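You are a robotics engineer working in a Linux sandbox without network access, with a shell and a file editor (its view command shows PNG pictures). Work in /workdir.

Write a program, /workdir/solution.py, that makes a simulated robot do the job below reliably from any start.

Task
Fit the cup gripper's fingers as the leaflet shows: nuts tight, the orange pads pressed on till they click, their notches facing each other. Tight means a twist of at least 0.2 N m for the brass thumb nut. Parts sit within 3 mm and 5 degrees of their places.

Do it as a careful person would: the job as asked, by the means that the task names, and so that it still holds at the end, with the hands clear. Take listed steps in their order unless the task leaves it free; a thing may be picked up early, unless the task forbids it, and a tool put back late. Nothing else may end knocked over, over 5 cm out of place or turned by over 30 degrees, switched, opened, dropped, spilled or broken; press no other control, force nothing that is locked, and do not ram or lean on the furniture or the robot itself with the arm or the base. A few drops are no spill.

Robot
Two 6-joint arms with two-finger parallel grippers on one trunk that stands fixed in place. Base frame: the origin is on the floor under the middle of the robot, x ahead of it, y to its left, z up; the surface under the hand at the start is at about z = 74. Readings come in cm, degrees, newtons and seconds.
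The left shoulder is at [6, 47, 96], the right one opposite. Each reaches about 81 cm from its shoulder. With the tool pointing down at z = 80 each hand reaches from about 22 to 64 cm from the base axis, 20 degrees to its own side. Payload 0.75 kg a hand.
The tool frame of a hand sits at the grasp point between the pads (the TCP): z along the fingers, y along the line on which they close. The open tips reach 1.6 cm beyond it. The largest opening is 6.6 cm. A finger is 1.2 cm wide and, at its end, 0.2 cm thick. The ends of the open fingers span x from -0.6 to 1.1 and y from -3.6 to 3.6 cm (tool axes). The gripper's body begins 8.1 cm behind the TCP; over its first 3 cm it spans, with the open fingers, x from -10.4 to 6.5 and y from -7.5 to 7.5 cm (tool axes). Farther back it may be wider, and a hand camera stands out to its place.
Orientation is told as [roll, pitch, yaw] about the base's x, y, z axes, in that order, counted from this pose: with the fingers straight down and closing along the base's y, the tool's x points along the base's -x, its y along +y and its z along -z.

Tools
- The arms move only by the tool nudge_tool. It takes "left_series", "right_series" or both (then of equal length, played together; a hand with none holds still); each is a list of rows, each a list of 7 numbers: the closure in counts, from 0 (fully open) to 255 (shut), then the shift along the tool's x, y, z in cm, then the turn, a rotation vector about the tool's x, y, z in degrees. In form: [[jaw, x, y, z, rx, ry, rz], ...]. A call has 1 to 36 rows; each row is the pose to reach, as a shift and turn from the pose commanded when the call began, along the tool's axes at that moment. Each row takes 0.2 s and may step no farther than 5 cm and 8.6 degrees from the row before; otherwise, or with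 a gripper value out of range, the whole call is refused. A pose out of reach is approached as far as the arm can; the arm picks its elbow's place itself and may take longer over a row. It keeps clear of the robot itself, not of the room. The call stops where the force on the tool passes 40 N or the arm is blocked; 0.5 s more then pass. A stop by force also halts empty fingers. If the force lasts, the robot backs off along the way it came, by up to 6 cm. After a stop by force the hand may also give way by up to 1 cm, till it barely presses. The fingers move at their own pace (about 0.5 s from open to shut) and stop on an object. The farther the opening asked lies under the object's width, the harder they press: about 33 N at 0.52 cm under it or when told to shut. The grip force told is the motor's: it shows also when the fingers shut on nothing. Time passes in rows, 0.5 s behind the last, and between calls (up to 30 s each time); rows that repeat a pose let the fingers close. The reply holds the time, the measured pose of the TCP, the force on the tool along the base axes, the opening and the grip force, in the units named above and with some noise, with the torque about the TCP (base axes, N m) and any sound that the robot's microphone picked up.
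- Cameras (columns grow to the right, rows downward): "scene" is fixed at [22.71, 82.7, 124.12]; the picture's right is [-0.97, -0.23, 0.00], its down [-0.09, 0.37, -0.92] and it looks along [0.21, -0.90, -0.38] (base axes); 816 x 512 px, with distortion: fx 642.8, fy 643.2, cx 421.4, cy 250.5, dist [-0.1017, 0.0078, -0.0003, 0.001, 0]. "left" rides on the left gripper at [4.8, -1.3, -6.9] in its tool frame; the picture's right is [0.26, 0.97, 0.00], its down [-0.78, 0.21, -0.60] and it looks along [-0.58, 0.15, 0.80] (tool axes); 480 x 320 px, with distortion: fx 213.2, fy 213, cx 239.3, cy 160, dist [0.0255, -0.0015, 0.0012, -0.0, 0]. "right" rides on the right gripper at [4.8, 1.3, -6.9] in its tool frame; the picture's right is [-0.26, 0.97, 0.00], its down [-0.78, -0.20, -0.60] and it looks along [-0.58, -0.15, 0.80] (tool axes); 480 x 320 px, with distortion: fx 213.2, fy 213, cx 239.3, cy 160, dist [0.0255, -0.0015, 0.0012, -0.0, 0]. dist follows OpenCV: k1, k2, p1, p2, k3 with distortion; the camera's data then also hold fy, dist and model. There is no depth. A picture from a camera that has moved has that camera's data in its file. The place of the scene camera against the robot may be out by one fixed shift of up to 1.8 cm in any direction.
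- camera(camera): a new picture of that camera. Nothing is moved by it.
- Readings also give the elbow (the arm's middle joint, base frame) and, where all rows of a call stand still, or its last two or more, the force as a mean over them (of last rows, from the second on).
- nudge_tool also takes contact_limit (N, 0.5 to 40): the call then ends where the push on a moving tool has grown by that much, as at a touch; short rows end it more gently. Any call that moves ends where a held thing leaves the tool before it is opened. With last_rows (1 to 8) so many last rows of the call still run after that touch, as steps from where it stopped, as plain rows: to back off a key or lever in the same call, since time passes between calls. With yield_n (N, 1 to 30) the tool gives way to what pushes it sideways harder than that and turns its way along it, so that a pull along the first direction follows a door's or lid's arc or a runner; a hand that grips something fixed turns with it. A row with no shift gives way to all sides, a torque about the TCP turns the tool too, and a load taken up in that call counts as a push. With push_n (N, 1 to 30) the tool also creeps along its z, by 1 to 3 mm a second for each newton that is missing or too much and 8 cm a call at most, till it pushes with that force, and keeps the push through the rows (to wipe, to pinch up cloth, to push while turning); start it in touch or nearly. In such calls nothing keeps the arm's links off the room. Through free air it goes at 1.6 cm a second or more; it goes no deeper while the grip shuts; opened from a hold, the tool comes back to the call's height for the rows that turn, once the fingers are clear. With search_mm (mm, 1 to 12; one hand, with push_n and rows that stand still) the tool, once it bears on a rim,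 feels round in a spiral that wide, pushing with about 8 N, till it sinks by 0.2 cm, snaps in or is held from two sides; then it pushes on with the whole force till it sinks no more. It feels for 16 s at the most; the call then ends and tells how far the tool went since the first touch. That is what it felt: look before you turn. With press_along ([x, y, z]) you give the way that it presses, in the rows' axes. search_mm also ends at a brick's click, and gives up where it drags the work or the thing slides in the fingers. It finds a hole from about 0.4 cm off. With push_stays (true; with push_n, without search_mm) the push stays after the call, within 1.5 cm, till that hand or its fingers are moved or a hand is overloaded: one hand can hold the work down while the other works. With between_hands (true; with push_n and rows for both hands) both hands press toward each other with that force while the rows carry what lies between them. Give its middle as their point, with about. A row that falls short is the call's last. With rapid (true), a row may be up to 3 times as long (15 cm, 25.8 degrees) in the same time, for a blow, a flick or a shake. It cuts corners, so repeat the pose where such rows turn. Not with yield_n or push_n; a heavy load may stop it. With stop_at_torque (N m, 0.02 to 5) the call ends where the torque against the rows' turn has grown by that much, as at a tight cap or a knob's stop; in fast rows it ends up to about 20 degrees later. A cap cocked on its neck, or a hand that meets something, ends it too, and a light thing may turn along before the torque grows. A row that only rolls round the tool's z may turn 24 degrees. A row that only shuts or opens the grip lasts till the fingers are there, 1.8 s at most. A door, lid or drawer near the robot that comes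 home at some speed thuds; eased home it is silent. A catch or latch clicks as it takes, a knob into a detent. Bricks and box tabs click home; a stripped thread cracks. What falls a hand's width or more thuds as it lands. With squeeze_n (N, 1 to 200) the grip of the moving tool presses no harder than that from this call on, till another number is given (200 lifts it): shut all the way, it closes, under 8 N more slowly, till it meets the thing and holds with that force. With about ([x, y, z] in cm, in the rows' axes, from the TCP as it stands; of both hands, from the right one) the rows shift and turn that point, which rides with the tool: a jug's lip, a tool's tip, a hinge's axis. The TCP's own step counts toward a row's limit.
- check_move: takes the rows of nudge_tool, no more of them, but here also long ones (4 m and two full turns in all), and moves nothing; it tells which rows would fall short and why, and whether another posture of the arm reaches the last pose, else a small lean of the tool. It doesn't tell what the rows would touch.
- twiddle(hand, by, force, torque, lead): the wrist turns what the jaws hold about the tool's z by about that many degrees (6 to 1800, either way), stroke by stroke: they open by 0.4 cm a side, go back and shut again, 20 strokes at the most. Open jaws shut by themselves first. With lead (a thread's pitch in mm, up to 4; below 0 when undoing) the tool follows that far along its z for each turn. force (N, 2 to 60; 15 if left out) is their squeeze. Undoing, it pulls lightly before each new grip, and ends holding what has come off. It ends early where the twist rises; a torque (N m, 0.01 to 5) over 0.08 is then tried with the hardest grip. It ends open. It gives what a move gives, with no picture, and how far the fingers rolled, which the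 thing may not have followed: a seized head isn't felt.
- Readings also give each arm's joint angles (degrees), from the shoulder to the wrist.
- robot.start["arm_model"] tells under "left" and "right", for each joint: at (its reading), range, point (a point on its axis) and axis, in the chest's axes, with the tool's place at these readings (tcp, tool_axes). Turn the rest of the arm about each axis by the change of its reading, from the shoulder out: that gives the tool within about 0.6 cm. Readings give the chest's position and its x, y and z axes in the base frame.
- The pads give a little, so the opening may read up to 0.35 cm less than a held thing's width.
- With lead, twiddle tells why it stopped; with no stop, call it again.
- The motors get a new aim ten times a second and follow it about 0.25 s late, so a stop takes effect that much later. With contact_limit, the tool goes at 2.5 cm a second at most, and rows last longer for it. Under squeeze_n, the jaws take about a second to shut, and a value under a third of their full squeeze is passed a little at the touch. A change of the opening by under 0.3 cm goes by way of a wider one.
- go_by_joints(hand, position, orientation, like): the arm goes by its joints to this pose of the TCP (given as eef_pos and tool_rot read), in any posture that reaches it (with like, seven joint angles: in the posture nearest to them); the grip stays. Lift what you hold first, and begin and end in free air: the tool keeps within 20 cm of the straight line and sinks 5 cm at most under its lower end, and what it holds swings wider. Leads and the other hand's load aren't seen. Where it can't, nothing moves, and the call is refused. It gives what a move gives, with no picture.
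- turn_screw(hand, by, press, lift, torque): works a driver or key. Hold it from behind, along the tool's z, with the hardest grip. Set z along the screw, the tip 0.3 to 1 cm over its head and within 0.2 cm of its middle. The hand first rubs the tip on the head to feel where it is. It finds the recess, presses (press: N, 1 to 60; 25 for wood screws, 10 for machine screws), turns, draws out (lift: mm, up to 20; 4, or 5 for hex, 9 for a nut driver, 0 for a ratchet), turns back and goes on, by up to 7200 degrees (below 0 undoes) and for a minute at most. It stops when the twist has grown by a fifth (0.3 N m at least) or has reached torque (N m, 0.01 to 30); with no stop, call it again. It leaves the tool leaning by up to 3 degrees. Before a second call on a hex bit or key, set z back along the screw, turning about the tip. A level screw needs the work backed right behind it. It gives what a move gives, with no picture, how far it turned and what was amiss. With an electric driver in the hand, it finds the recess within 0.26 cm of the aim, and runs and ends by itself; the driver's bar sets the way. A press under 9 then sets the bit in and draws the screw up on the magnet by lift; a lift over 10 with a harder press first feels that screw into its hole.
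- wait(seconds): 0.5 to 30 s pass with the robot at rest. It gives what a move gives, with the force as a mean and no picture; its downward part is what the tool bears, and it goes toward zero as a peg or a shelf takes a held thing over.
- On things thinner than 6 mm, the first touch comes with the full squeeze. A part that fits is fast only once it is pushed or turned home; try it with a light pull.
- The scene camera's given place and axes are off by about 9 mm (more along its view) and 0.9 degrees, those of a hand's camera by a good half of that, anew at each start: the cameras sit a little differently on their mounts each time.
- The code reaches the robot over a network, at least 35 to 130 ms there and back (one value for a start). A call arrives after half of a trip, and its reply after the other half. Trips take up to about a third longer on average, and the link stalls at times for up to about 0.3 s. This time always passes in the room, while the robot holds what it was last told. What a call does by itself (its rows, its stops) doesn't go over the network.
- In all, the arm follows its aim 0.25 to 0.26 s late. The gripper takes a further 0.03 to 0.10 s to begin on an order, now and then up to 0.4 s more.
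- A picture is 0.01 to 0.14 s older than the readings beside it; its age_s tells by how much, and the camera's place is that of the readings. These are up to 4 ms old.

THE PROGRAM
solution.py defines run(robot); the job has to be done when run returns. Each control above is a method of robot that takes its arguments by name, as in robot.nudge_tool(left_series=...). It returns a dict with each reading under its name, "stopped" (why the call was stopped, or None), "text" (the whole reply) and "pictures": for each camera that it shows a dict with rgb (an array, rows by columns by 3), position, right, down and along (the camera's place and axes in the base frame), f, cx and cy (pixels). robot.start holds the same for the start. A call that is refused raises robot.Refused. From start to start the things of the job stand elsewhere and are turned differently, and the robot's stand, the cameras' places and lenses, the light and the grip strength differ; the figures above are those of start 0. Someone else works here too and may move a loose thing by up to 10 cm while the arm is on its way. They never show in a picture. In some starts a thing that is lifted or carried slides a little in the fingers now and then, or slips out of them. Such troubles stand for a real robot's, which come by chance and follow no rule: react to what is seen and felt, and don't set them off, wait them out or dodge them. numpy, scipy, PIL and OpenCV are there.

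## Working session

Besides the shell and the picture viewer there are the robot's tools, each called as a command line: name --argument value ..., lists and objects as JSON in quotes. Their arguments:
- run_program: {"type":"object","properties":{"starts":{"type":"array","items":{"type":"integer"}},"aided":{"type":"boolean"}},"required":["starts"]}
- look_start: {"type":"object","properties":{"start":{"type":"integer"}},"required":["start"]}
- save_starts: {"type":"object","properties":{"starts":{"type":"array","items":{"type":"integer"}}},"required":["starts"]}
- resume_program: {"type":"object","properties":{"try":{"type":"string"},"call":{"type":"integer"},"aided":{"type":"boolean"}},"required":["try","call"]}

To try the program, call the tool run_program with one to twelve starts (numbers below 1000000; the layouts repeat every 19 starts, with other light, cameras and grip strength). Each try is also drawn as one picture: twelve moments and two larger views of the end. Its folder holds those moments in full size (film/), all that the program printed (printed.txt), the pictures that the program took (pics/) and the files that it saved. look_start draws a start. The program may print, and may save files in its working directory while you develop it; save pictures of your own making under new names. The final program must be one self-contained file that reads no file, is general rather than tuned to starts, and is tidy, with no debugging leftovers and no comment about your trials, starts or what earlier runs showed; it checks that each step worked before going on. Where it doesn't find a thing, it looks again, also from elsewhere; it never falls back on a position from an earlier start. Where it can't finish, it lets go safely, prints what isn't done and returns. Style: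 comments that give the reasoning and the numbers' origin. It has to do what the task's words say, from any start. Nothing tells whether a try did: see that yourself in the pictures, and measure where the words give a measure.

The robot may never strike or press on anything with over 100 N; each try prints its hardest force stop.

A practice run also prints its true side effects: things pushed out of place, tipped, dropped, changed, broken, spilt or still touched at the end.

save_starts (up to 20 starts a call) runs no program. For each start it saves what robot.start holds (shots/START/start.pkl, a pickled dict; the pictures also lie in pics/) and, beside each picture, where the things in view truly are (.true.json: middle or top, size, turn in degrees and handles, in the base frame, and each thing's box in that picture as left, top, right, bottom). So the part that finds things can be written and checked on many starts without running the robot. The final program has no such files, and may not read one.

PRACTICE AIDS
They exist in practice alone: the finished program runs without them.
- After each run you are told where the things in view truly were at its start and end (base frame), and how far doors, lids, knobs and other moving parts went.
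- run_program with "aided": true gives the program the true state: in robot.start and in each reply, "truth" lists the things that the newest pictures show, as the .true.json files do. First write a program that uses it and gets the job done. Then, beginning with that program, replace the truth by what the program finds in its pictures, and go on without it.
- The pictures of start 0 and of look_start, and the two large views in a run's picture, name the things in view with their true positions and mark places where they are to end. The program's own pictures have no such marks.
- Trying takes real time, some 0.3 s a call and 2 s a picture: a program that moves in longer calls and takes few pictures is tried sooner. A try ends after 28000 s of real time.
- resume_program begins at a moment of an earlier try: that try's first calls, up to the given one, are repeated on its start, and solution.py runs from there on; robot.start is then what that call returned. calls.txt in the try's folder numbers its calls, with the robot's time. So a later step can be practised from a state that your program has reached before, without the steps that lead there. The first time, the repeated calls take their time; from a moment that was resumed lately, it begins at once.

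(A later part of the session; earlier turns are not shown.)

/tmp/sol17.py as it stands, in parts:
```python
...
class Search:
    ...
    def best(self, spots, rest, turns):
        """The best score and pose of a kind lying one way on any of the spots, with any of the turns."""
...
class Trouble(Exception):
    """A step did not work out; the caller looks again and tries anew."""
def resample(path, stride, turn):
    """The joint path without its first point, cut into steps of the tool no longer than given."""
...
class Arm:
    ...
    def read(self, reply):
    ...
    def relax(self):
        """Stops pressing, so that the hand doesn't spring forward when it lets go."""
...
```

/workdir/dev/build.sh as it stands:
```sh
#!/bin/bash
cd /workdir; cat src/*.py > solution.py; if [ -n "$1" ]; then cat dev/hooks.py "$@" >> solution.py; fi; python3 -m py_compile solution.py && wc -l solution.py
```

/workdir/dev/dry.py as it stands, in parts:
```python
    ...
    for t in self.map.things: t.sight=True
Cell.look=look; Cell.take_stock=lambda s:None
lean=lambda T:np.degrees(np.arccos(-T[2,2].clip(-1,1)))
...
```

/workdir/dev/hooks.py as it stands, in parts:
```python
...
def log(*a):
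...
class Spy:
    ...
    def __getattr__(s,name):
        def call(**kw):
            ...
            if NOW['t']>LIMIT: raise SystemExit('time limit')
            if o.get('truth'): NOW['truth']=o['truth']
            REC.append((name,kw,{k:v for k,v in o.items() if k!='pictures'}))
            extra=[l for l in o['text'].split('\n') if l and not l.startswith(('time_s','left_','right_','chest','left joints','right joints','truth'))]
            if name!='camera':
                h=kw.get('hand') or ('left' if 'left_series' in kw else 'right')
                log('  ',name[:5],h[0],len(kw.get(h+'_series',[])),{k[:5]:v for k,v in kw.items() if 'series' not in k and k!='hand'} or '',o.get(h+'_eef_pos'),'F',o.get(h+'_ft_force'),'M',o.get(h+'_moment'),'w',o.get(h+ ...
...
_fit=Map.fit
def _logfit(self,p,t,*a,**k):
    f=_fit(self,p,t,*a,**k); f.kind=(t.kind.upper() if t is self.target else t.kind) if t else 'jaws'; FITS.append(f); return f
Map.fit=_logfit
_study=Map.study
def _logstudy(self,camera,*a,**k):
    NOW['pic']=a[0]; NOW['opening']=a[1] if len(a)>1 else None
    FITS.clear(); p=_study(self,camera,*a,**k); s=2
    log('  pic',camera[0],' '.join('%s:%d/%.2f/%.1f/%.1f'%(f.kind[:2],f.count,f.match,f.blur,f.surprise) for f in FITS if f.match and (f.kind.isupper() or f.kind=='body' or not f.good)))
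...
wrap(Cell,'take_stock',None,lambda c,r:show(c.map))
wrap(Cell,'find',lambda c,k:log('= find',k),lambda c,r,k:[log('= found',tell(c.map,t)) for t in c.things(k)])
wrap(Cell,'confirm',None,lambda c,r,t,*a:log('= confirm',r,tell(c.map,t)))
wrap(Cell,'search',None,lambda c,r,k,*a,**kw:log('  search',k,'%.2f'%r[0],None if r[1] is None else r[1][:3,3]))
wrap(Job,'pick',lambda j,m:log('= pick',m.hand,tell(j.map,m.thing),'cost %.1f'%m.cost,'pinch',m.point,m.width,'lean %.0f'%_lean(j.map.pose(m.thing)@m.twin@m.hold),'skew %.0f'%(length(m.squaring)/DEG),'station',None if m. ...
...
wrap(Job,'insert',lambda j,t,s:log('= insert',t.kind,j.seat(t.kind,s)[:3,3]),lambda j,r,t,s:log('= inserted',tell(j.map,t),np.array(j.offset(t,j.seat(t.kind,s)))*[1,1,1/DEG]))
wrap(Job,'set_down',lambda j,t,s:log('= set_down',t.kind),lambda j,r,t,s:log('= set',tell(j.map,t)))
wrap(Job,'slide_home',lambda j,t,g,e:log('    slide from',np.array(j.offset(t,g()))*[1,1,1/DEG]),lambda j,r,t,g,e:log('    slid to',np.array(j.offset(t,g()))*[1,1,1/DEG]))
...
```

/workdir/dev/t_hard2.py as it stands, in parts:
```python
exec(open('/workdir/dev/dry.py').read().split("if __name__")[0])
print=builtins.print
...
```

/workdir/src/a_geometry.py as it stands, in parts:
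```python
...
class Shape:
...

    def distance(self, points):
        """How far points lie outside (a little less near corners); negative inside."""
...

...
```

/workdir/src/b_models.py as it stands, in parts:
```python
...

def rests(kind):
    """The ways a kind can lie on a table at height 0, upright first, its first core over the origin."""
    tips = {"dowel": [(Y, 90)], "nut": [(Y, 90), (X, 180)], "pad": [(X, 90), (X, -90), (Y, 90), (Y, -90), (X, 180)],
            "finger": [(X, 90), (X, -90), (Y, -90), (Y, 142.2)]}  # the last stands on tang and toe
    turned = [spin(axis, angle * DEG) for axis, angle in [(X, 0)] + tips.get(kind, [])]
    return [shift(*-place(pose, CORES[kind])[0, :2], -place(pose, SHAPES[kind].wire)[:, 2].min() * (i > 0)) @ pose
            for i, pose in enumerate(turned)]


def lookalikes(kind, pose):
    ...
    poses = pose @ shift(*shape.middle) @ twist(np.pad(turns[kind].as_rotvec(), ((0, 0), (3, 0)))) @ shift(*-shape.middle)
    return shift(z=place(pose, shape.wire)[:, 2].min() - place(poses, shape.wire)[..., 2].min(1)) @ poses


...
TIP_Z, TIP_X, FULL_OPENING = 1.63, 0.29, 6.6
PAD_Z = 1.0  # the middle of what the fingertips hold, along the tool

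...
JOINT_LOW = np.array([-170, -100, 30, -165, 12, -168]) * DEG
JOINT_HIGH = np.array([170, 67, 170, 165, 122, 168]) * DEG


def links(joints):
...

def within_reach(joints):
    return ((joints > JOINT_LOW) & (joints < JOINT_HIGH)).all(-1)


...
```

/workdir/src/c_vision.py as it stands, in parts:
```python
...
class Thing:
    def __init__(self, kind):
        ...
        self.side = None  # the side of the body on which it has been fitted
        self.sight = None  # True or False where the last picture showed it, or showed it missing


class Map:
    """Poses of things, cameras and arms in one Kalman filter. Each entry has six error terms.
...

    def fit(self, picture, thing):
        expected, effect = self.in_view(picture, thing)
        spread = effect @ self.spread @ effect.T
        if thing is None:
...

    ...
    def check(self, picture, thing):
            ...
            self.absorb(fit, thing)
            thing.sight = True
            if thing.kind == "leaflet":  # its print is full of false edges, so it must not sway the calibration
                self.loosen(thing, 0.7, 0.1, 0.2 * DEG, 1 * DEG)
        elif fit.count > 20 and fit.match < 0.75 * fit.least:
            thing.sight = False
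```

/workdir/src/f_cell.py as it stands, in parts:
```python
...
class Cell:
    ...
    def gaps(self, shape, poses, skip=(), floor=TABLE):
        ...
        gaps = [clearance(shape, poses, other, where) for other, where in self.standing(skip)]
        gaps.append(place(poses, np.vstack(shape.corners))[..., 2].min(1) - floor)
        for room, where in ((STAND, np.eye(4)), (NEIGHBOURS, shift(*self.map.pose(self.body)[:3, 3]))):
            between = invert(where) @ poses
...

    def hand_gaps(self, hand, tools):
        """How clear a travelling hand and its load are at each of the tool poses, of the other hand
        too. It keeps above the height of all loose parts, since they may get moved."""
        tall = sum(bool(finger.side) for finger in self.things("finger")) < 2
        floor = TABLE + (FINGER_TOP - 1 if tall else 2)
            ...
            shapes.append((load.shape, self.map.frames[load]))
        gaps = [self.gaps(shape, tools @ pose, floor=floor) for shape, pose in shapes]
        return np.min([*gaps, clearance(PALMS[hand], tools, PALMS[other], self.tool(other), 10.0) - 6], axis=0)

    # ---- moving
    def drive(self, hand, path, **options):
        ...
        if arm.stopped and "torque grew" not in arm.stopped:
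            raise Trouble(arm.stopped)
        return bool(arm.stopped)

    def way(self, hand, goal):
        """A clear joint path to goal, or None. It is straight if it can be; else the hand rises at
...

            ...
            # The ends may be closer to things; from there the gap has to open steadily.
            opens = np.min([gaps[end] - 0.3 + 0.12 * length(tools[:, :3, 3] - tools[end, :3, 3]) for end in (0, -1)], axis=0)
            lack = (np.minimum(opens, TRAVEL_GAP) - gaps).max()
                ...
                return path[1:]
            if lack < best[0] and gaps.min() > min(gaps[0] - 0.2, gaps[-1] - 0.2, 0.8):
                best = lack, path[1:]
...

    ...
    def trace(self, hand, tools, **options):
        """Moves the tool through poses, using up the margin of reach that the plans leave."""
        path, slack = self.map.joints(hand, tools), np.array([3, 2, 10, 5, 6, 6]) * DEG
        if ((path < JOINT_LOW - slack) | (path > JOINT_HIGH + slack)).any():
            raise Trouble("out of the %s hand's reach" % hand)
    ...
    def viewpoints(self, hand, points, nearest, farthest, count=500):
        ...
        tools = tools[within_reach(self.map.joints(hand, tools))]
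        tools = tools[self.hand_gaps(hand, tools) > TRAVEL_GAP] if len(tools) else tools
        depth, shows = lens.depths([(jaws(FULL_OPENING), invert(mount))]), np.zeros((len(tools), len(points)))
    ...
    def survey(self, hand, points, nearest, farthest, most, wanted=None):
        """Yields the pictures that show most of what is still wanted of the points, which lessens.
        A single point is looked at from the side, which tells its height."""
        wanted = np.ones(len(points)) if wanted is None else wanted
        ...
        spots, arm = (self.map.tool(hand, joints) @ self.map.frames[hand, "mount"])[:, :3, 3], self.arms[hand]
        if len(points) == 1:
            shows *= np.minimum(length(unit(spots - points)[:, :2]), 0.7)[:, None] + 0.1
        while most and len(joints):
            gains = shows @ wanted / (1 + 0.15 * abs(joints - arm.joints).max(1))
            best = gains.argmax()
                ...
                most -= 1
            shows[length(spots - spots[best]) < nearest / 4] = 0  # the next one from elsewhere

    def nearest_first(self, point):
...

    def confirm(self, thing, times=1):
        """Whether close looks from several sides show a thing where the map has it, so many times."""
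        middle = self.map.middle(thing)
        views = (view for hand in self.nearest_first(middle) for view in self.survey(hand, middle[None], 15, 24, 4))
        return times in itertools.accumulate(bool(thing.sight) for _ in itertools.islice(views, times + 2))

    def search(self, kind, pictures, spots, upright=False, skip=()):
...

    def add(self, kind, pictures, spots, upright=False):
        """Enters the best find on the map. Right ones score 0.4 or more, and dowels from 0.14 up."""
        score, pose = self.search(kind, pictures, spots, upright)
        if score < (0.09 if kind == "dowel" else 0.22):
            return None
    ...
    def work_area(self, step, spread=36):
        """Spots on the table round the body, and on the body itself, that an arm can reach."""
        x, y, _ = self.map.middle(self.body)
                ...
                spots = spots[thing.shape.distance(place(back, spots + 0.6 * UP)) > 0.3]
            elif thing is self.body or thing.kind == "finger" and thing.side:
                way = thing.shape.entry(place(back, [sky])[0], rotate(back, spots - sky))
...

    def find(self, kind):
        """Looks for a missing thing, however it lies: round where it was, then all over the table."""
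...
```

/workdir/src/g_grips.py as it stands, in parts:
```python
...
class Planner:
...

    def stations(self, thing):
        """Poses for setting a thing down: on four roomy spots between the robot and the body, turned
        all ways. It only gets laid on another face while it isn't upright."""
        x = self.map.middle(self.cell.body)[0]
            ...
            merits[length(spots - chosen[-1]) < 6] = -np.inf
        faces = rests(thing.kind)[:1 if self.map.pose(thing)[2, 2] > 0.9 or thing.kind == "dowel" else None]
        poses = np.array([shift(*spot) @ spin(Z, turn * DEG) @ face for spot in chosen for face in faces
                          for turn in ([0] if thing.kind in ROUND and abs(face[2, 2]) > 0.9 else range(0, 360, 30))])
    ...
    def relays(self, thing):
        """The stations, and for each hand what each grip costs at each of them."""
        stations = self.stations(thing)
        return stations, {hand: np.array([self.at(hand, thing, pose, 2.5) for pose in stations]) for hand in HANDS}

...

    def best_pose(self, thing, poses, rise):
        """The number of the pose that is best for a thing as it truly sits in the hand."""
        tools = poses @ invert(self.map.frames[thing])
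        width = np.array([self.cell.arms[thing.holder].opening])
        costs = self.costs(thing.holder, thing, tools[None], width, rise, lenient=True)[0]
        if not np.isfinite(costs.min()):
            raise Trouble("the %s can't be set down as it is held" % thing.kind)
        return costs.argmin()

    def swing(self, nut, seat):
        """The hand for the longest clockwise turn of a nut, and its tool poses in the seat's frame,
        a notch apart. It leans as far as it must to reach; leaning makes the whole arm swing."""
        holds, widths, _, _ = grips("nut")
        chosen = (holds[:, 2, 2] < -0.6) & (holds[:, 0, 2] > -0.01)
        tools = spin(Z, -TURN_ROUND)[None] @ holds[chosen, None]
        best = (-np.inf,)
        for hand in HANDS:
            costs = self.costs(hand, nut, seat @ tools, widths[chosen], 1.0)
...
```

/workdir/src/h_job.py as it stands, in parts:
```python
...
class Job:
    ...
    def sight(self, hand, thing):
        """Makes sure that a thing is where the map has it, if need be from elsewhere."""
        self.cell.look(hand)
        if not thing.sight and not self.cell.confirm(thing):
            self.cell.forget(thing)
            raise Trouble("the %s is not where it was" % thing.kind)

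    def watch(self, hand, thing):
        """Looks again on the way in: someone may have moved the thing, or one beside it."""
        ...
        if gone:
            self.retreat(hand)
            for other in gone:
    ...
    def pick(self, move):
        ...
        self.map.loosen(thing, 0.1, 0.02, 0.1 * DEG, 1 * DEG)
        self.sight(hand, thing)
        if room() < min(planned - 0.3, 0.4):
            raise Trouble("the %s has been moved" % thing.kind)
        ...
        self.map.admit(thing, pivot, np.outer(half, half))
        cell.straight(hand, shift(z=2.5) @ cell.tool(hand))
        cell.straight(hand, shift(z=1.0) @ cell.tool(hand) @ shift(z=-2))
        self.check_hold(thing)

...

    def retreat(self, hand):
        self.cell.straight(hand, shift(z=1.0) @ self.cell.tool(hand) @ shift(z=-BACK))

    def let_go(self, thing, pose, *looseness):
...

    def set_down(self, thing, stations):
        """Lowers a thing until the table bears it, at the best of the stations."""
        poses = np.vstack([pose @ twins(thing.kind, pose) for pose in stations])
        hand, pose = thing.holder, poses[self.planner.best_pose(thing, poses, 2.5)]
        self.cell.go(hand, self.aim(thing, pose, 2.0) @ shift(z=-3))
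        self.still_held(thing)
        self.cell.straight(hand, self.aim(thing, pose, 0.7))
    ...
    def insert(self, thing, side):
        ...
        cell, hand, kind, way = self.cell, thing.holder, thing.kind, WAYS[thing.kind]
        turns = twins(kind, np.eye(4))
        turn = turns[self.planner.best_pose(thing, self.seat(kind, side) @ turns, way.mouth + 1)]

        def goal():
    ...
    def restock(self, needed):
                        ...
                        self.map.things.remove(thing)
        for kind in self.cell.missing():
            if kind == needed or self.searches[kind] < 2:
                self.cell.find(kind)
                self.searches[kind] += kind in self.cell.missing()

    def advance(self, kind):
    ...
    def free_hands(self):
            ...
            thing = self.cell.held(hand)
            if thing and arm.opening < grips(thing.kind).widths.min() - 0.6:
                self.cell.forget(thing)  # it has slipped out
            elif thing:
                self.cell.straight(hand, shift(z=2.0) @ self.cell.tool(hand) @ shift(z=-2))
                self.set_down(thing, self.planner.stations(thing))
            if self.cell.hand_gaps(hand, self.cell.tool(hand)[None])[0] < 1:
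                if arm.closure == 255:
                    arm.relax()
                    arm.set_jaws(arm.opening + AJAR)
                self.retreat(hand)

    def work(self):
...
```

```bash
cd /workdir; cp -r src dev/old/src_024; python3 - <<'E'
def sub(f,a,b,n=1):
    s=open(f).read(); assert s.count(a)>=1,(f,a); open(f,'w').write(s.replace(a,b,n))
# models
sub('src/b_models.py','''def rests(kind):
    """The ways a kind can lie on a table at height 0, upright first, its first core over the origin."""''','''def resting(kind, turn):
    """A kind turned as given on a table at height 0, with its first core over the origin."""
    return shift(*-place(turn, CORES[kind])[0, :2], -place(turn, SHAPES[kind].wire)[:, 2].min() * (turn[2, 2] < 1)) @ turn


def rests(kind):
    """The ways a kind can lie on a table, upright first."""''')
sub('src/b_models.py','''    turned = [spin(axis, angle * DEG) for axis, angle in [(X, 0)] + tips.get(kind, [])]
    return [shift(*-place(pose, CORES[kind])[0, :2], -place(pose, SHAPES[kind].wire)[:, 2].min() * (i > 0)) @ pose
            for i, pose in enumerate(turned)]
''','''    return [resting(kind, spin(axis, angle * DEG)) for axis, angle in [(X, 0)] + tips.get(kind, [])]
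''')
sub('src/b_models.py','''PAD_Z = 1.0  #''','''EMPTY = 0.3  # shut jaws read 0; on the thinnest pinch they read 0.5 or more
PAD_Z = 1.0  #''')
# vision
sub('src/c_vision.py','''or showed it missing

''','''or showed it missing
        self.misses = 0  # how many pictures have shown it missing since it was last seen

''')
sub('src/c_vision.py','''    def fit(self, picture, thing):
        expected, effect = self.in_view(picture, thing)
''','''    def fit(self, picture, thing, change=np.eye(4)):
        """Fits a thing (for None, the open fingers) where it is expected, or with its frame changed."""
        expected, effect = self.in_view(picture, thing)
        expected, effect = expected @ change, adjoint(invert(change)) @ effect
''')
sub('src/c_vision.py','''            thing.sight = True
''','''            thing.sight, thing.misses = True, 0
''')
sub('src/c_vision.py','''            thing.sight = False''','''            thing.sight, thing.misses = False, thing.misses + 1

    def rethink(self, thing, pictures, margin=0):
        """Turns a thing to a lookalike pose, if one fits better by the margin. Returns whether it did."""
        def evidence(change):
            return sum(self.fit(picture, thing, change).evidence for picture in pictures)

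        self.loosen(thing, 0.1, 0.02, 0.1 * DEG, 1 * DEG)
        change = max(invert(self.pose(thing)) @ lookalikes(thing.kind, self.pose(thing)), key=evidence)
        if better := evidence(change) > max(evidence(np.eye(4)), 0) + margin + 1e-3:
            self.put(thing, self.pose(thing) @ change, 0.2, 0.05, 0.5 * DEG, 3 * DEG)
        return better
''')
# cell
sub('src/f_cell.py','''    def hand_gaps(self, hand, tools):
        """How clear a travelling hand and its load are at each of the tool poses, of the other hand
        too. It keeps above the height of all loose parts, since they may get moved."""
''','''    def hand_gaps(self, hand, tools):
        """Two rows for a travelling hand and its load at the tool poses: how clear they are of the things
        and the other hand, and how far above the height of the loose parts, since those may get moved."""
''')
sub('src/f_cell.py','''        gaps = [self.gaps(shape, tools @ pose, floor=floor) for shape, pose in shapes]
        return np.min([*gaps, clearance(PALMS[hand], tools, PALMS[other], self.tool(other), 10.0) - 6], axis=0)
''','''        gaps = [self.gaps(shape, tools @ pose) for shape, pose in shapes]
        gaps.append(clearance(PALMS[hand], tools, PALMS[other], self.tool(other), 10.0) - 6)
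        return np.min([gaps, [shape.lowest(tools @ pose) - floor for shape, pose in shapes + shapes[:1]]], axis=1)
''')
sub('src/f_cell.py','''        gaps.append(place(poses, np.vstack(shape.corners))[..., 2].min(1) - floor)
''','''        gaps.append(shape.lowest(poses) - floor)
''')
sub('src/f_cell.py','''        return np.min([gaps, [shape.lowest(tools @ pose) - floor for shape, pose in shapes + shapes[:1]]], axis=1)
''','''        return np.array([np.min(gaps, axis=0), np.min([shape.lowest(tools @ pose) for shape, pose in shapes], axis=0) - floor])
''')
sub('src/a_geometry.py','''    def distance(self, points):''','''    def lowest(self, poses):
        return place(poses, np.vstack(self.corners))[..., 2].min(-1)

    def distance(self, points):''')
sub('src/b_models.py',"-place(turn, SHAPES[kind].wire)[:, 2].min() * (turn[2, 2] < 1))","-SHAPES[kind].lowest(turn) * (turn[2, 2] < 1))")
sub('src/b_models.py',"shift(z=place(pose, shape.wire)[:, 2].min() - place(poses, shape.wire)[..., 2].min(1))","shift(z=shape.lowest(pose) - shape.lowest(poses))")
sub('src/f_cell.py','''            raise Trouble(arm.stopped)
''','''            raise Trouble(arm.stopped)
        if self.held(hand) and arm.opening < EMPTY:
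            raise Trouble("the %s has slipped out" % self.held(hand).kind)
''')
sub('src/f_cell.py','''            opens = np.min([gaps[end] - 0.3 + 0.12''','''            opens = np.min([gaps[:, [end]] - 0.3 + 0.12''')
sub('src/f_cell.py','''            if lack < best[0] and gaps.min() > min(gaps[0] - 0.2, gaps[-1] - 0.2, 0.8):''','''            if lack < best[0] and (gaps.min(1) > np.minimum(gaps[:, [0, -1]].min(1) - 0.2, 0.8)).all():''')
sub('src/f_cell.py','''self.hand_gaps(hand, tools) > TRAVEL_GAP]''','''self.hand_gaps(hand, tools).min(0) > TRAVEL_GAP]''')
sub('src/f_cell.py','''            shows[length(spots - spots[best]) < nearest / 4] = 0  # the next one from elsewhere
''','''                if len(points) == 1:
                    shows *= np.minimum(length(unit(spots - points) - unit(spots[best] - points)), 1)[:, None]
            shows[length(spots - spots[best]) < nearest / 4] = 0  # the next one from elsewhere
''')
sub('src/f_cell.py','''        A single point is looked at from the side, which tells its height."""''','''        A single point is looked at from the side, which tells its height, and then from other sides."""''')
sub('src/f_cell.py','''    def confirm(self, thing, times=1):
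        """Whether close looks from several sides show a thing where the map has it, so many times."""
        middle = self.map.middle(thing)
        views = (view for hand in self.nearest_first(middle) for view in self.survey(hand, middle[None], 15, 24, 4))
        return times in itertools.accumulate(bool(thing.sight) for _ in itertools.islice(views, times + 2))
''','''    def close_looks(self, thing, most):
        middle = self.map.middle(thing)
        return itertools.islice((picture for hand in self.nearest_first(middle)
                                 for picture in self.survey(hand, middle[None], 15, 24, most)), most)

    def confirm(self, thing, times=1):
        """Whether close looks from several sides show a thing where the map has it, so many times."""
        return times in itertools.accumulate(bool(thing.sight) for _ in self.close_looks(thing, times + 2))
''')
sub('src/f_cell.py','''    def add(self, kind, pictures, spots, upright=False):
        """Enters the best find on the map. Right ones score 0.4 or more, and dowels from 0.14 up."""
        score, pose = self.search(kind, pictures, spots, upright)
        if score < (0.09 if kind == "dowel" else 0.22):''','''    def add(self, kind, pictures, spots, upright=False, least=0.22):
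        """Enters the best find on the map. Right ones score 0.4 or more, and dowels 0.4 times as much."""
        score, pose = self.search(kind, pictures, spots, upright)
        if score < least * (0.4 if kind == "dowel" else 1):''')
sub('src/f_cell.py','''        """Spots on the table round the body, and on the body itself, that an arm can reach."""''','''        """Spots on the table round the body, and on the body and the block, that an arm can reach."""''')
sub('src/f_cell.py','''            elif thing is self.body or thing.kind == "finger" and thing.side:''','''            elif thing.kind in ("body", "block") or thing.kind == "finger" and thing.side:''')
s=open('src/f_cell.py').read(); i=s.index('    def find(self, kind):')
open('src/f_cell.py','w').write(s[:i]+'''    def examine(self, guess, spots):
        """Searches again round a first guess, in close pictures, and checks the find in new ones.
        What has fallen may lie on any face, or lean on something."""
        pictures, middle = list(self.close_looks(guess, 4)), self.map.middle(guess)
        self.map.things.remove(guess)
        thing = pictures and self.add(guess.kind, pictures, spots[length((spots - middle)[:, :2]) < 6], least=0.12)
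        if not thing:
            return False
        self.map.rethink(thing, pictures)
        for _ in range(2):
            if self.confirm(thing, 2):
                return True
            self.map.loosen(thing, 0.3, 0.4, 8 * DEG, 5 * DEG)
        self.map.things.remove(thing)
        return False

    def find(self, kind):
        """Looks for a missing thing: round where it was, then all over the table. Returns whether it is found."""
        near, pictures = self.last_seen.get(kind, self.map.middle(self.body)), []
        for reach, views in ((14, 4), (100, 6))[kind not in self.last_seen:]:
            area, spots = (grid[length((grid - near)[:, :2]) < reach] for grid in (self.work_area(2, 44), self.work_area(0.5, 44)))
            wanted = np.ones(len(area))
            for hand in self.nearest_first(near) if len(area) else ():
                pictures += self.survey(hand, area, 20, 32, views, wanted)
            for thing in [thing for thing in self.loose() + self.things("block") if thing.misses > 1]:
                self.forget(thing)  # a falling part may have knocked it aside, and lie in its place
            for _ in range(3):
                guess = len(spots) and self.add(kind, pictures, spots, least=0.12)
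                if not guess:
                    break
                middle = self.map.middle(guess)
                if self.examine(guess, self.work_area(0.5, 44)):
                    return True
                spots = spots[length((spots - middle)[:, :2]) > 4]
        return False


''')
# planner
sub('src/g_grips.py','''    def stations(self, thing):
        """Poses for setting a thing down: on four roomy spots between the robot and the body, turned
        all ways. It only gets laid on another face while it isn't upright."""''','''    def stations(self, thing, faces):
        """Poses for setting a thing down on the faces, turned all ways, on four roomy spots between
        the robot and the body."""''')
sub('src/g_grips.py','''        faces = rests(thing.kind)[:1 if self.map.pose(thing)[2, 2] > 0.9 or thing.kind == "dowel" else None]
''','')
sub('src/g_grips.py','''        """The stations, and for each hand what each grip costs at each of them."""
        stations = self.stations(thing)
''','''        """The stations, and for each hand what each grip costs at each of them. A thing only gets
        laid on another face while it isn't upright."""
        upright = self.map.pose(thing)[2, 2] > 0.9 or thing.kind == "dowel"
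        stations = self.stations(thing, rests(thing.kind)[:1 if upright else None])
''')
s=open('src/g_grips.py').read(); i=s.index('    def best_pose('); k=s.index('    def swing(')
open('src/g_grips.py','w').write(s[:i]+'''    def best_pose(self, thing, poses, rise):
        """The pose, or twin of one, that is best for a thing as it truly sits in the hand; None if none will do."""
        poses = np.vstack([pose @ twins(thing.kind, pose) for pose in poses])
        width = np.array([self.cell.arms[thing.holder].opening])
        costs = self.costs(thing.holder, thing, poses[None] @ invert(self.map.frames[thing]), width, rise, lenient=True)[0]
        return poses[costs.argmin()] if np.isfinite(costs.min()) else None

    def landing(self, thing, planned):
        """Where to set down what is held: as planned; else upright, on another face, or as it hangs."""
        faces, hangs = rests(thing.kind), spin(Y, np.pi) @ twist(untwist(self.map.frames[thing]) * (0, 0, 0, 1, 1, 1))
        others = (self.stations(thing, group) for group in (faces[:1], faces[1:], [resting(thing.kind, hangs)]))
        for stations in itertools.chain([planned], others):
            if stations is not None and (pose := self.best_pose(thing, stations, 2.5)) is not None:
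                return pose
        raise Trouble("the %s can't be set down as it is held" % thing.kind)

'''+s[k:])
# job
sub('src/h_job.py','''        """Makes sure that a thing is where the map has it, if need be from elsewhere."""
        self.cell.look(hand)
''','''        """Makes sure that a thing is where the map has it, if need be from elsewhere. Returns the first picture."""
        picture = self.cell.look(hand)
''')
sub('src/h_job.py','''            raise Trouble("the %s is not where it was" % thing.kind)
''','''            raise Trouble("the %s is not where it was" % thing.kind)
        return picture
''')
sub('src/h_job.py','''        self.sight(hand, thing)
        if room()''','''        if self.map.rethink(thing, [self.sight(hand, thing)], 6):
            raise Trouble("the %s lies another way round" % thing.kind)
        if room()''')
sub('src/h_job.py','''    def set_down(self, thing, stations):
        """Lowers a thing until the table bears it, at the best of the stations."""
        poses = np.vstack([pose @ twins(thing.kind, pose) for pose in stations])
        hand, pose = thing.holder, poses[self.planner.best_pose(thing, poses, 2.5)]
        self.cell.go(hand, self.aim(thing, pose, 2.0) @ shift(z=-3))
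''','''    def set_down(self, thing, stations=None):
        """Lowers a thing until the table bears it."""
        hand, pose = thing.holder, self.planner.landing(thing, stations)
        self.cell.go(hand, self.aim(thing, pose, 3.0))
''')
sub('src/h_job.py','''        turns = twins(kind, np.eye(4))
        turn = turns[self.planner.best_pose(thing, self.seat(kind, side) @ turns, way.mouth + 1)]
''','''        pose = self.planner.best_pose(thing, [self.seat(kind, side)], way.mouth + 1)
        if pose is None:
            raise Trouble("the %s can't be put on as it is held" % kind)
        turn = invert(self.seat(kind, side)) @ pose
''')
sub('src/h_job.py','''        for kind in self.cell.missing():
            if kind == needed or self.searches[kind] < 2:
                self.cell.find(kind)
                self.searches[kind] += kind in self.cell.missing()
''','''        in_vain = {kind for kind in STOCK if kind != needed and self.searches[kind] >= 2}
        for _ in range(sum(STOCK.values())):  # one search may show that something else has gone too
            kind = next((kind for kind in self.cell.missing() if kind not in in_vain), None)
            if kind and not self.cell.find(kind):
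                in_vain.add(kind)
                self.searches[kind] += 1
''')
sub('src/h_job.py','''            if thing and arm.opening < grips(thing.kind).widths.min() - 0.6:
                self.cell.forget(thing)  # it has slipped out
            elif thing:
                self.cell.straight(hand, shift(z=2.0) @ self.cell.tool(hand) @ shift(z=-2))
                self.set_down(thing, self.planner.stations(thing))
            if self.cell.hand_gaps(hand, self.cell.tool(hand)[None])[0] < 1:
                if arm.closure == 255:
                    arm.relax()
                    arm.set_jaws(arm.opening + AJAR)
                self.retreat(hand)
''','''            if thing and arm.opening < EMPTY:
                self.cell.forget(thing)
            elif thing:
                self.draw_back(hand, 3.0, 0.0)
                self.set_down(thing)
            if arm.closure == 255:
                arm.relax()
                arm.set_jaws(arm.opening + AJAR)
            if self.cell.hand_gaps(hand, self.cell.tool(hand)[None])[0, 0] < 2:
                self.draw_back(hand)
''')
sub('src/h_job.py','''    def retreat(self, hand):
        self.cell.straight(hand, shift(z=1.0) @ self.cell.tool(hand) @ shift(z=-BACK))
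''','''    def draw_back(self, hand, up=1.0, back=BACK):
        """Moves a hand up, and back along its own axis, as far as it reaches."""
        for share in (1, 0.6, 0.3):
            tool = shift(z=share * up) @ self.cell.tool(hand) @ shift(z=-share * back)
            if within_reach(self.map.joints(hand, tool), SLACK):
                return self.cell.straight(hand, tool)
''')
s=open('src/h_job.py').read().replace('self.retreat(hand)','self.draw_back(hand)'); open('src/h_job.py','w').write(s)
sub('src/h_job.py','''        cell.straight(hand, shift(z=2.5) @ cell.tool(hand))
        cell.straight(hand, shift(z=1.0) @ cell.tool(hand) @ shift(z=-2))
''','''        self.draw_back(hand, 2.5, 0.0)
        self.draw_back(hand, 1.0, 2.0)
''')
sub('src/b_models.py','''def within_reach(joints):
    return ((joints > JOINT_LOW) & (joints < JOINT_HIGH)).all(-1)''','''def within_reach(joints, slack=0):
    return ((joints > JOINT_LOW - slack) & (joints < JOINT_HIGH + slack)).all(-1)''')
sub('src/b_models.py','''JOINT_HIGH = np.array([170, 67, 170, 165, 122, 168]) * DEG
''','''JOINT_HIGH = np.array([170, 67, 170, 165, 122, 168]) * DEG
SLACK = np.array([3, 2, 10, 5, 6, 6]) * DEG  # how much of that margin a move may use, though no plan does
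''')
sub('src/f_cell.py','''        """Moves the tool through poses, using up the margin of reach that the plans leave."""
        path, slack = self.map.joints(hand, tools), np.array([3, 2, 10, 5, 6, 6]) * DEG
        if ((path < JOINT_LOW - slack) | (path > JOINT_HIGH + slack)).any():''','''        """Moves the tool through poses."""
        path = self.map.joints(hand, tools)
        if not within_reach(path, SLACK).all():''')
E
python3 - <<'E'
s=open('/workdir/dev/hooks.py').read()
s=s.replace("wrap(Job,'set_down',lambda j,t,s:log('= set_down',t.kind),lambda j,r,t,s:log('= set',tell(j.map,t)))","wrap(Job,'set_down',lambda j,t,*s:log('= set_down',t.kind),lambda j,r,t,*s:log('= set',tell(j.map,t)))")
s=s.replace("wrap(Cell,'find',lambda c,k:log('= find',k),lambda c,r,k:[log('= found',tell(c.map,t)) for t in c.things(k)])","""wrap(Cell,'find',lambda c,k:log('= find',k),lambda c,r,k:log('= found',tell(c.map,c.things(k)[-1])) if r else log('= notfound',k,[(x['centre'],x['yaw'],x['tilt']) for x in SEEN.get(NAMES[k],[])]))
wrap(Cell,'forget',lambda c,t:log('= forget',tell(c.map,t)))
wrap(Map,'rethink',None,lambda m,r,t,*a:r and log('= rethink',tell(m,t)))
SEEN={}""")
s=s.replace("            if o.get('truth'): NOW['truth']=o['truth']","""            if o.get('truth'):
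                NOW['truth']=o['truth']
                for nm in {x['name'] for x in o['truth']}:
                    L=[x for x in o['truth'] if x['name']==nm]
                    if len(L)>1: SEEN[nm]=L""")
s=s.replace("def _logfit(self,p,t,*a,**k):\n    f=_fit(self,p,t,*a,**k); f.kind","def _logfit(self,p,t,*a,**k):\n    f=_fit(self,p,t,*a,**k); f.kind")
s=s.replace("wrap(Cell,'search',None,lambda c,r,k,*a,**kw:log('  search',k,'%.2f'%r[0],None if r[1] is None else r[1][:3,3]))","""def _searched(c,r,k,pics,spots,*a,**kw):
    log('  search',k,'%.2f'%r[0],None if r[1] is None else (place(r[1],[SHAPES[k].middle])[0],r[1][2,:3]))
    if NOW['n']>40: pickle.dump(dict(kind=k,pics=[(p.camera,p.raw,p.pose,p.opening,p.robot_parts[0][1]) for p in pics],spots=spots,others=[(o.kind,c.map.pose(o)) for o in c.map.things],truth=SEEN.get(NAMES[k]),now=NOW['truth']),open('search_%03d.pkl'%NOW['n'],'wb'))
wrap(Cell,'search',None,_searched)""")
s=s.replace("FITS.clear(); p=_study(self,camera,*a,**k); s=2","FITS.clear(); p=_study(self,camera,*a,**k); s=2; p.raw=a[0]; p.opening=NOW['opening']")
open('/workdir/dev/hooks.py','w').write(s)
s=open('/workdir/dev/dry.py').read()
s=s.replace("Cell.look=look;","Map.rethink=lambda *a:False; Cell.look=look;")
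open('/workdir/dev/dry.py','w').write(s)
E
cat > dev/x10.py <<'E'
# stress test: each part is dropped once, somewhere between lift and seat; no tightening
Job.tighten=lambda j,n:None
RNG=np.random.default_rng(); DROPS={'left':None,'count':collections.Counter()}
def _arm_drop(j,m):
    k=m.thing.kind
    DROPS['left']=None
    if DROPS['count'][k]<1+(RNG.random()<.15): DROPS['left']=RNG.uniform(3,55)
wrap(Job,'pick',_arm_drop)
_drive=Cell.drive
def drive(self,hand,path,**o):
    t=self.held(hand)
    if t and DROPS['left'] is not None:
        arm=self.arms[hand]; fine=resample(np.vstack([arm.joints,path]),1.0,3*DEG); P=self.map.tool(hand,np.vstack([arm.joints,fine]))[:,:3,3]
        d=np.cumsum(length(np.diff(P,axis=0)))
        if not o.get('free',True): d=d*0+1e9; DROPS['left']=None
        elif d[-1]>DROPS['left']:
            i=np.searchsorted(d,DROPS['left']); DROPS['left']=None; DROPS['count'][t.kind]+=1
            if i: _drive(self,hand,fine[:i+1][::-2][::-1])
            log('= DROP',tell(self.map,t)); arm.set_jaws(arm.opening+RNG.uniform(.4,1.0)); arm.set_jaws(0); raise Trouble('dropped on purpose')
        else: DROPS['left']-=d[-1]
    return _drive(self,hand,path,**o)
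Cell.drive=drive
E
dev/build.sh dev/x10.py; export OMP_NUM_THREADS=1 OPENBLAS_NUM_THREADS=1; (timeout 560 python3 dev/dry.py 0 2 3 11 15 > /tmp/d1.txt 2>&1 & timeout 560 python3 dev/dry.py 7 4 8 12 > /tmp/d2.txt 2>&1; wait); cat /tmp/d1.txt /tmp/d2.txt
```

```text
2107 solution.py
0 d:l 0.5 15 | d:r 2.2 30v | f:l 1.8 37v | f:r 1.0 22v | n:r 5.1 45v | [l 15 135] | n:r 0.6 7 | [r 0 300] | p:l -0.3 38v SKEW23> | p:l 1.7 37v | p:l 5.1 15> | p:r 1.3 22v sim 621 cpu 131
2 d:l 5.0 30 | d:r 0.0 0 | f:r 1.1 30v | f:r 0.7 15 | n:r 1.1 7 | [r 8 300] | n:l 0.9 7 | [l 0 300] | p:l 1.6 22v | p:r 1.6 15 sim 499 cpu 104
3 d:l 0.6 15 | d:r 0.3 15 | f:r 2.5 37v | f:r 1.0 22v | n:l 2.3 22v | [l 15 142] | n:r 0.6 7 | [r 0 300] | p:l 4.0 45v | p:r 1.6 22 sim 563 cpu 71
11 d:r 5.5 37 | d:r 2.0 22 | f:r 0.6 15v | f:r 0.4 8 | n:r 1.9 23v | [l 38 90] | n:r 0.4 0 | [r 0 300] | p:l 4.3 0> | p:r 1.0 23 | p:r 0.3 7v sim 709 cpu 64
15 d:l 0.7 15 | d:r 0.9 15v | f:l 1.6 30v | f:r 1.1 22v | n:r 5.1 45v | [l 15 135] | n:r 0.6 7 | [r 0 300] | p:l 1.8 30v | p:r 4.7 0> | p:r 1.2 22v sim 605 cpu 50
7 d:r 1.6 30v | d:l 0.9 15 | f:l -0.1 43v SKEW16> | f:l 6.0 0> | f:r 2.8 30v | f:l 1.8 30v | n:r 1.6 22 | [r 30 105] | n:l 2.3 23v | [l 23 127] | p:l -1.2 33> | p:r 8.8 52 | p:l 4.2 37 sim 831 cpu 181
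4 d:l 1.2 22 | d:l 0.2 0 | f:l 1.8 30v | f:r 3.8 0> | f:l 0.5 15 | n:r 1.8 22 | [r 38 120] | n:l 0.4 0 | [l 0 300] | p:r -0.5 56 SKEW29> | p:r 3.2 45v | p:l 1.2 7v sim 718 cpu 122
8 d:r 1.5 30v | d:l 1.5 22 | f:l 3.4 53v | f:l 1.4 30v | n:r 1.6 22v | [r 30 105] | n:r 5.8 15v> | n:l 1.7 15 | [l 23 127] | p:r 12.1 0> | p:r 8.3 52 | p:l 3.1 37v sim 801 cpu 43
12 d:l 5.0 30 | d:l 0.0 0 | f:r 0.8 22v | f:l 0.4 7v | n:r 0.5 0 | [r 0 300] | n:l 0.8 8v | [l 0 300] | p:r -1.2 43> | p:r 1.5 22v | p:l 0.6 15 sim 549 cpu 127
```

```bash
cd /workdir; echo "LIMIT=2000" >> dev/x10.py; dev/build.sh dev/x10.py
```

```text
2108 solution.py
```

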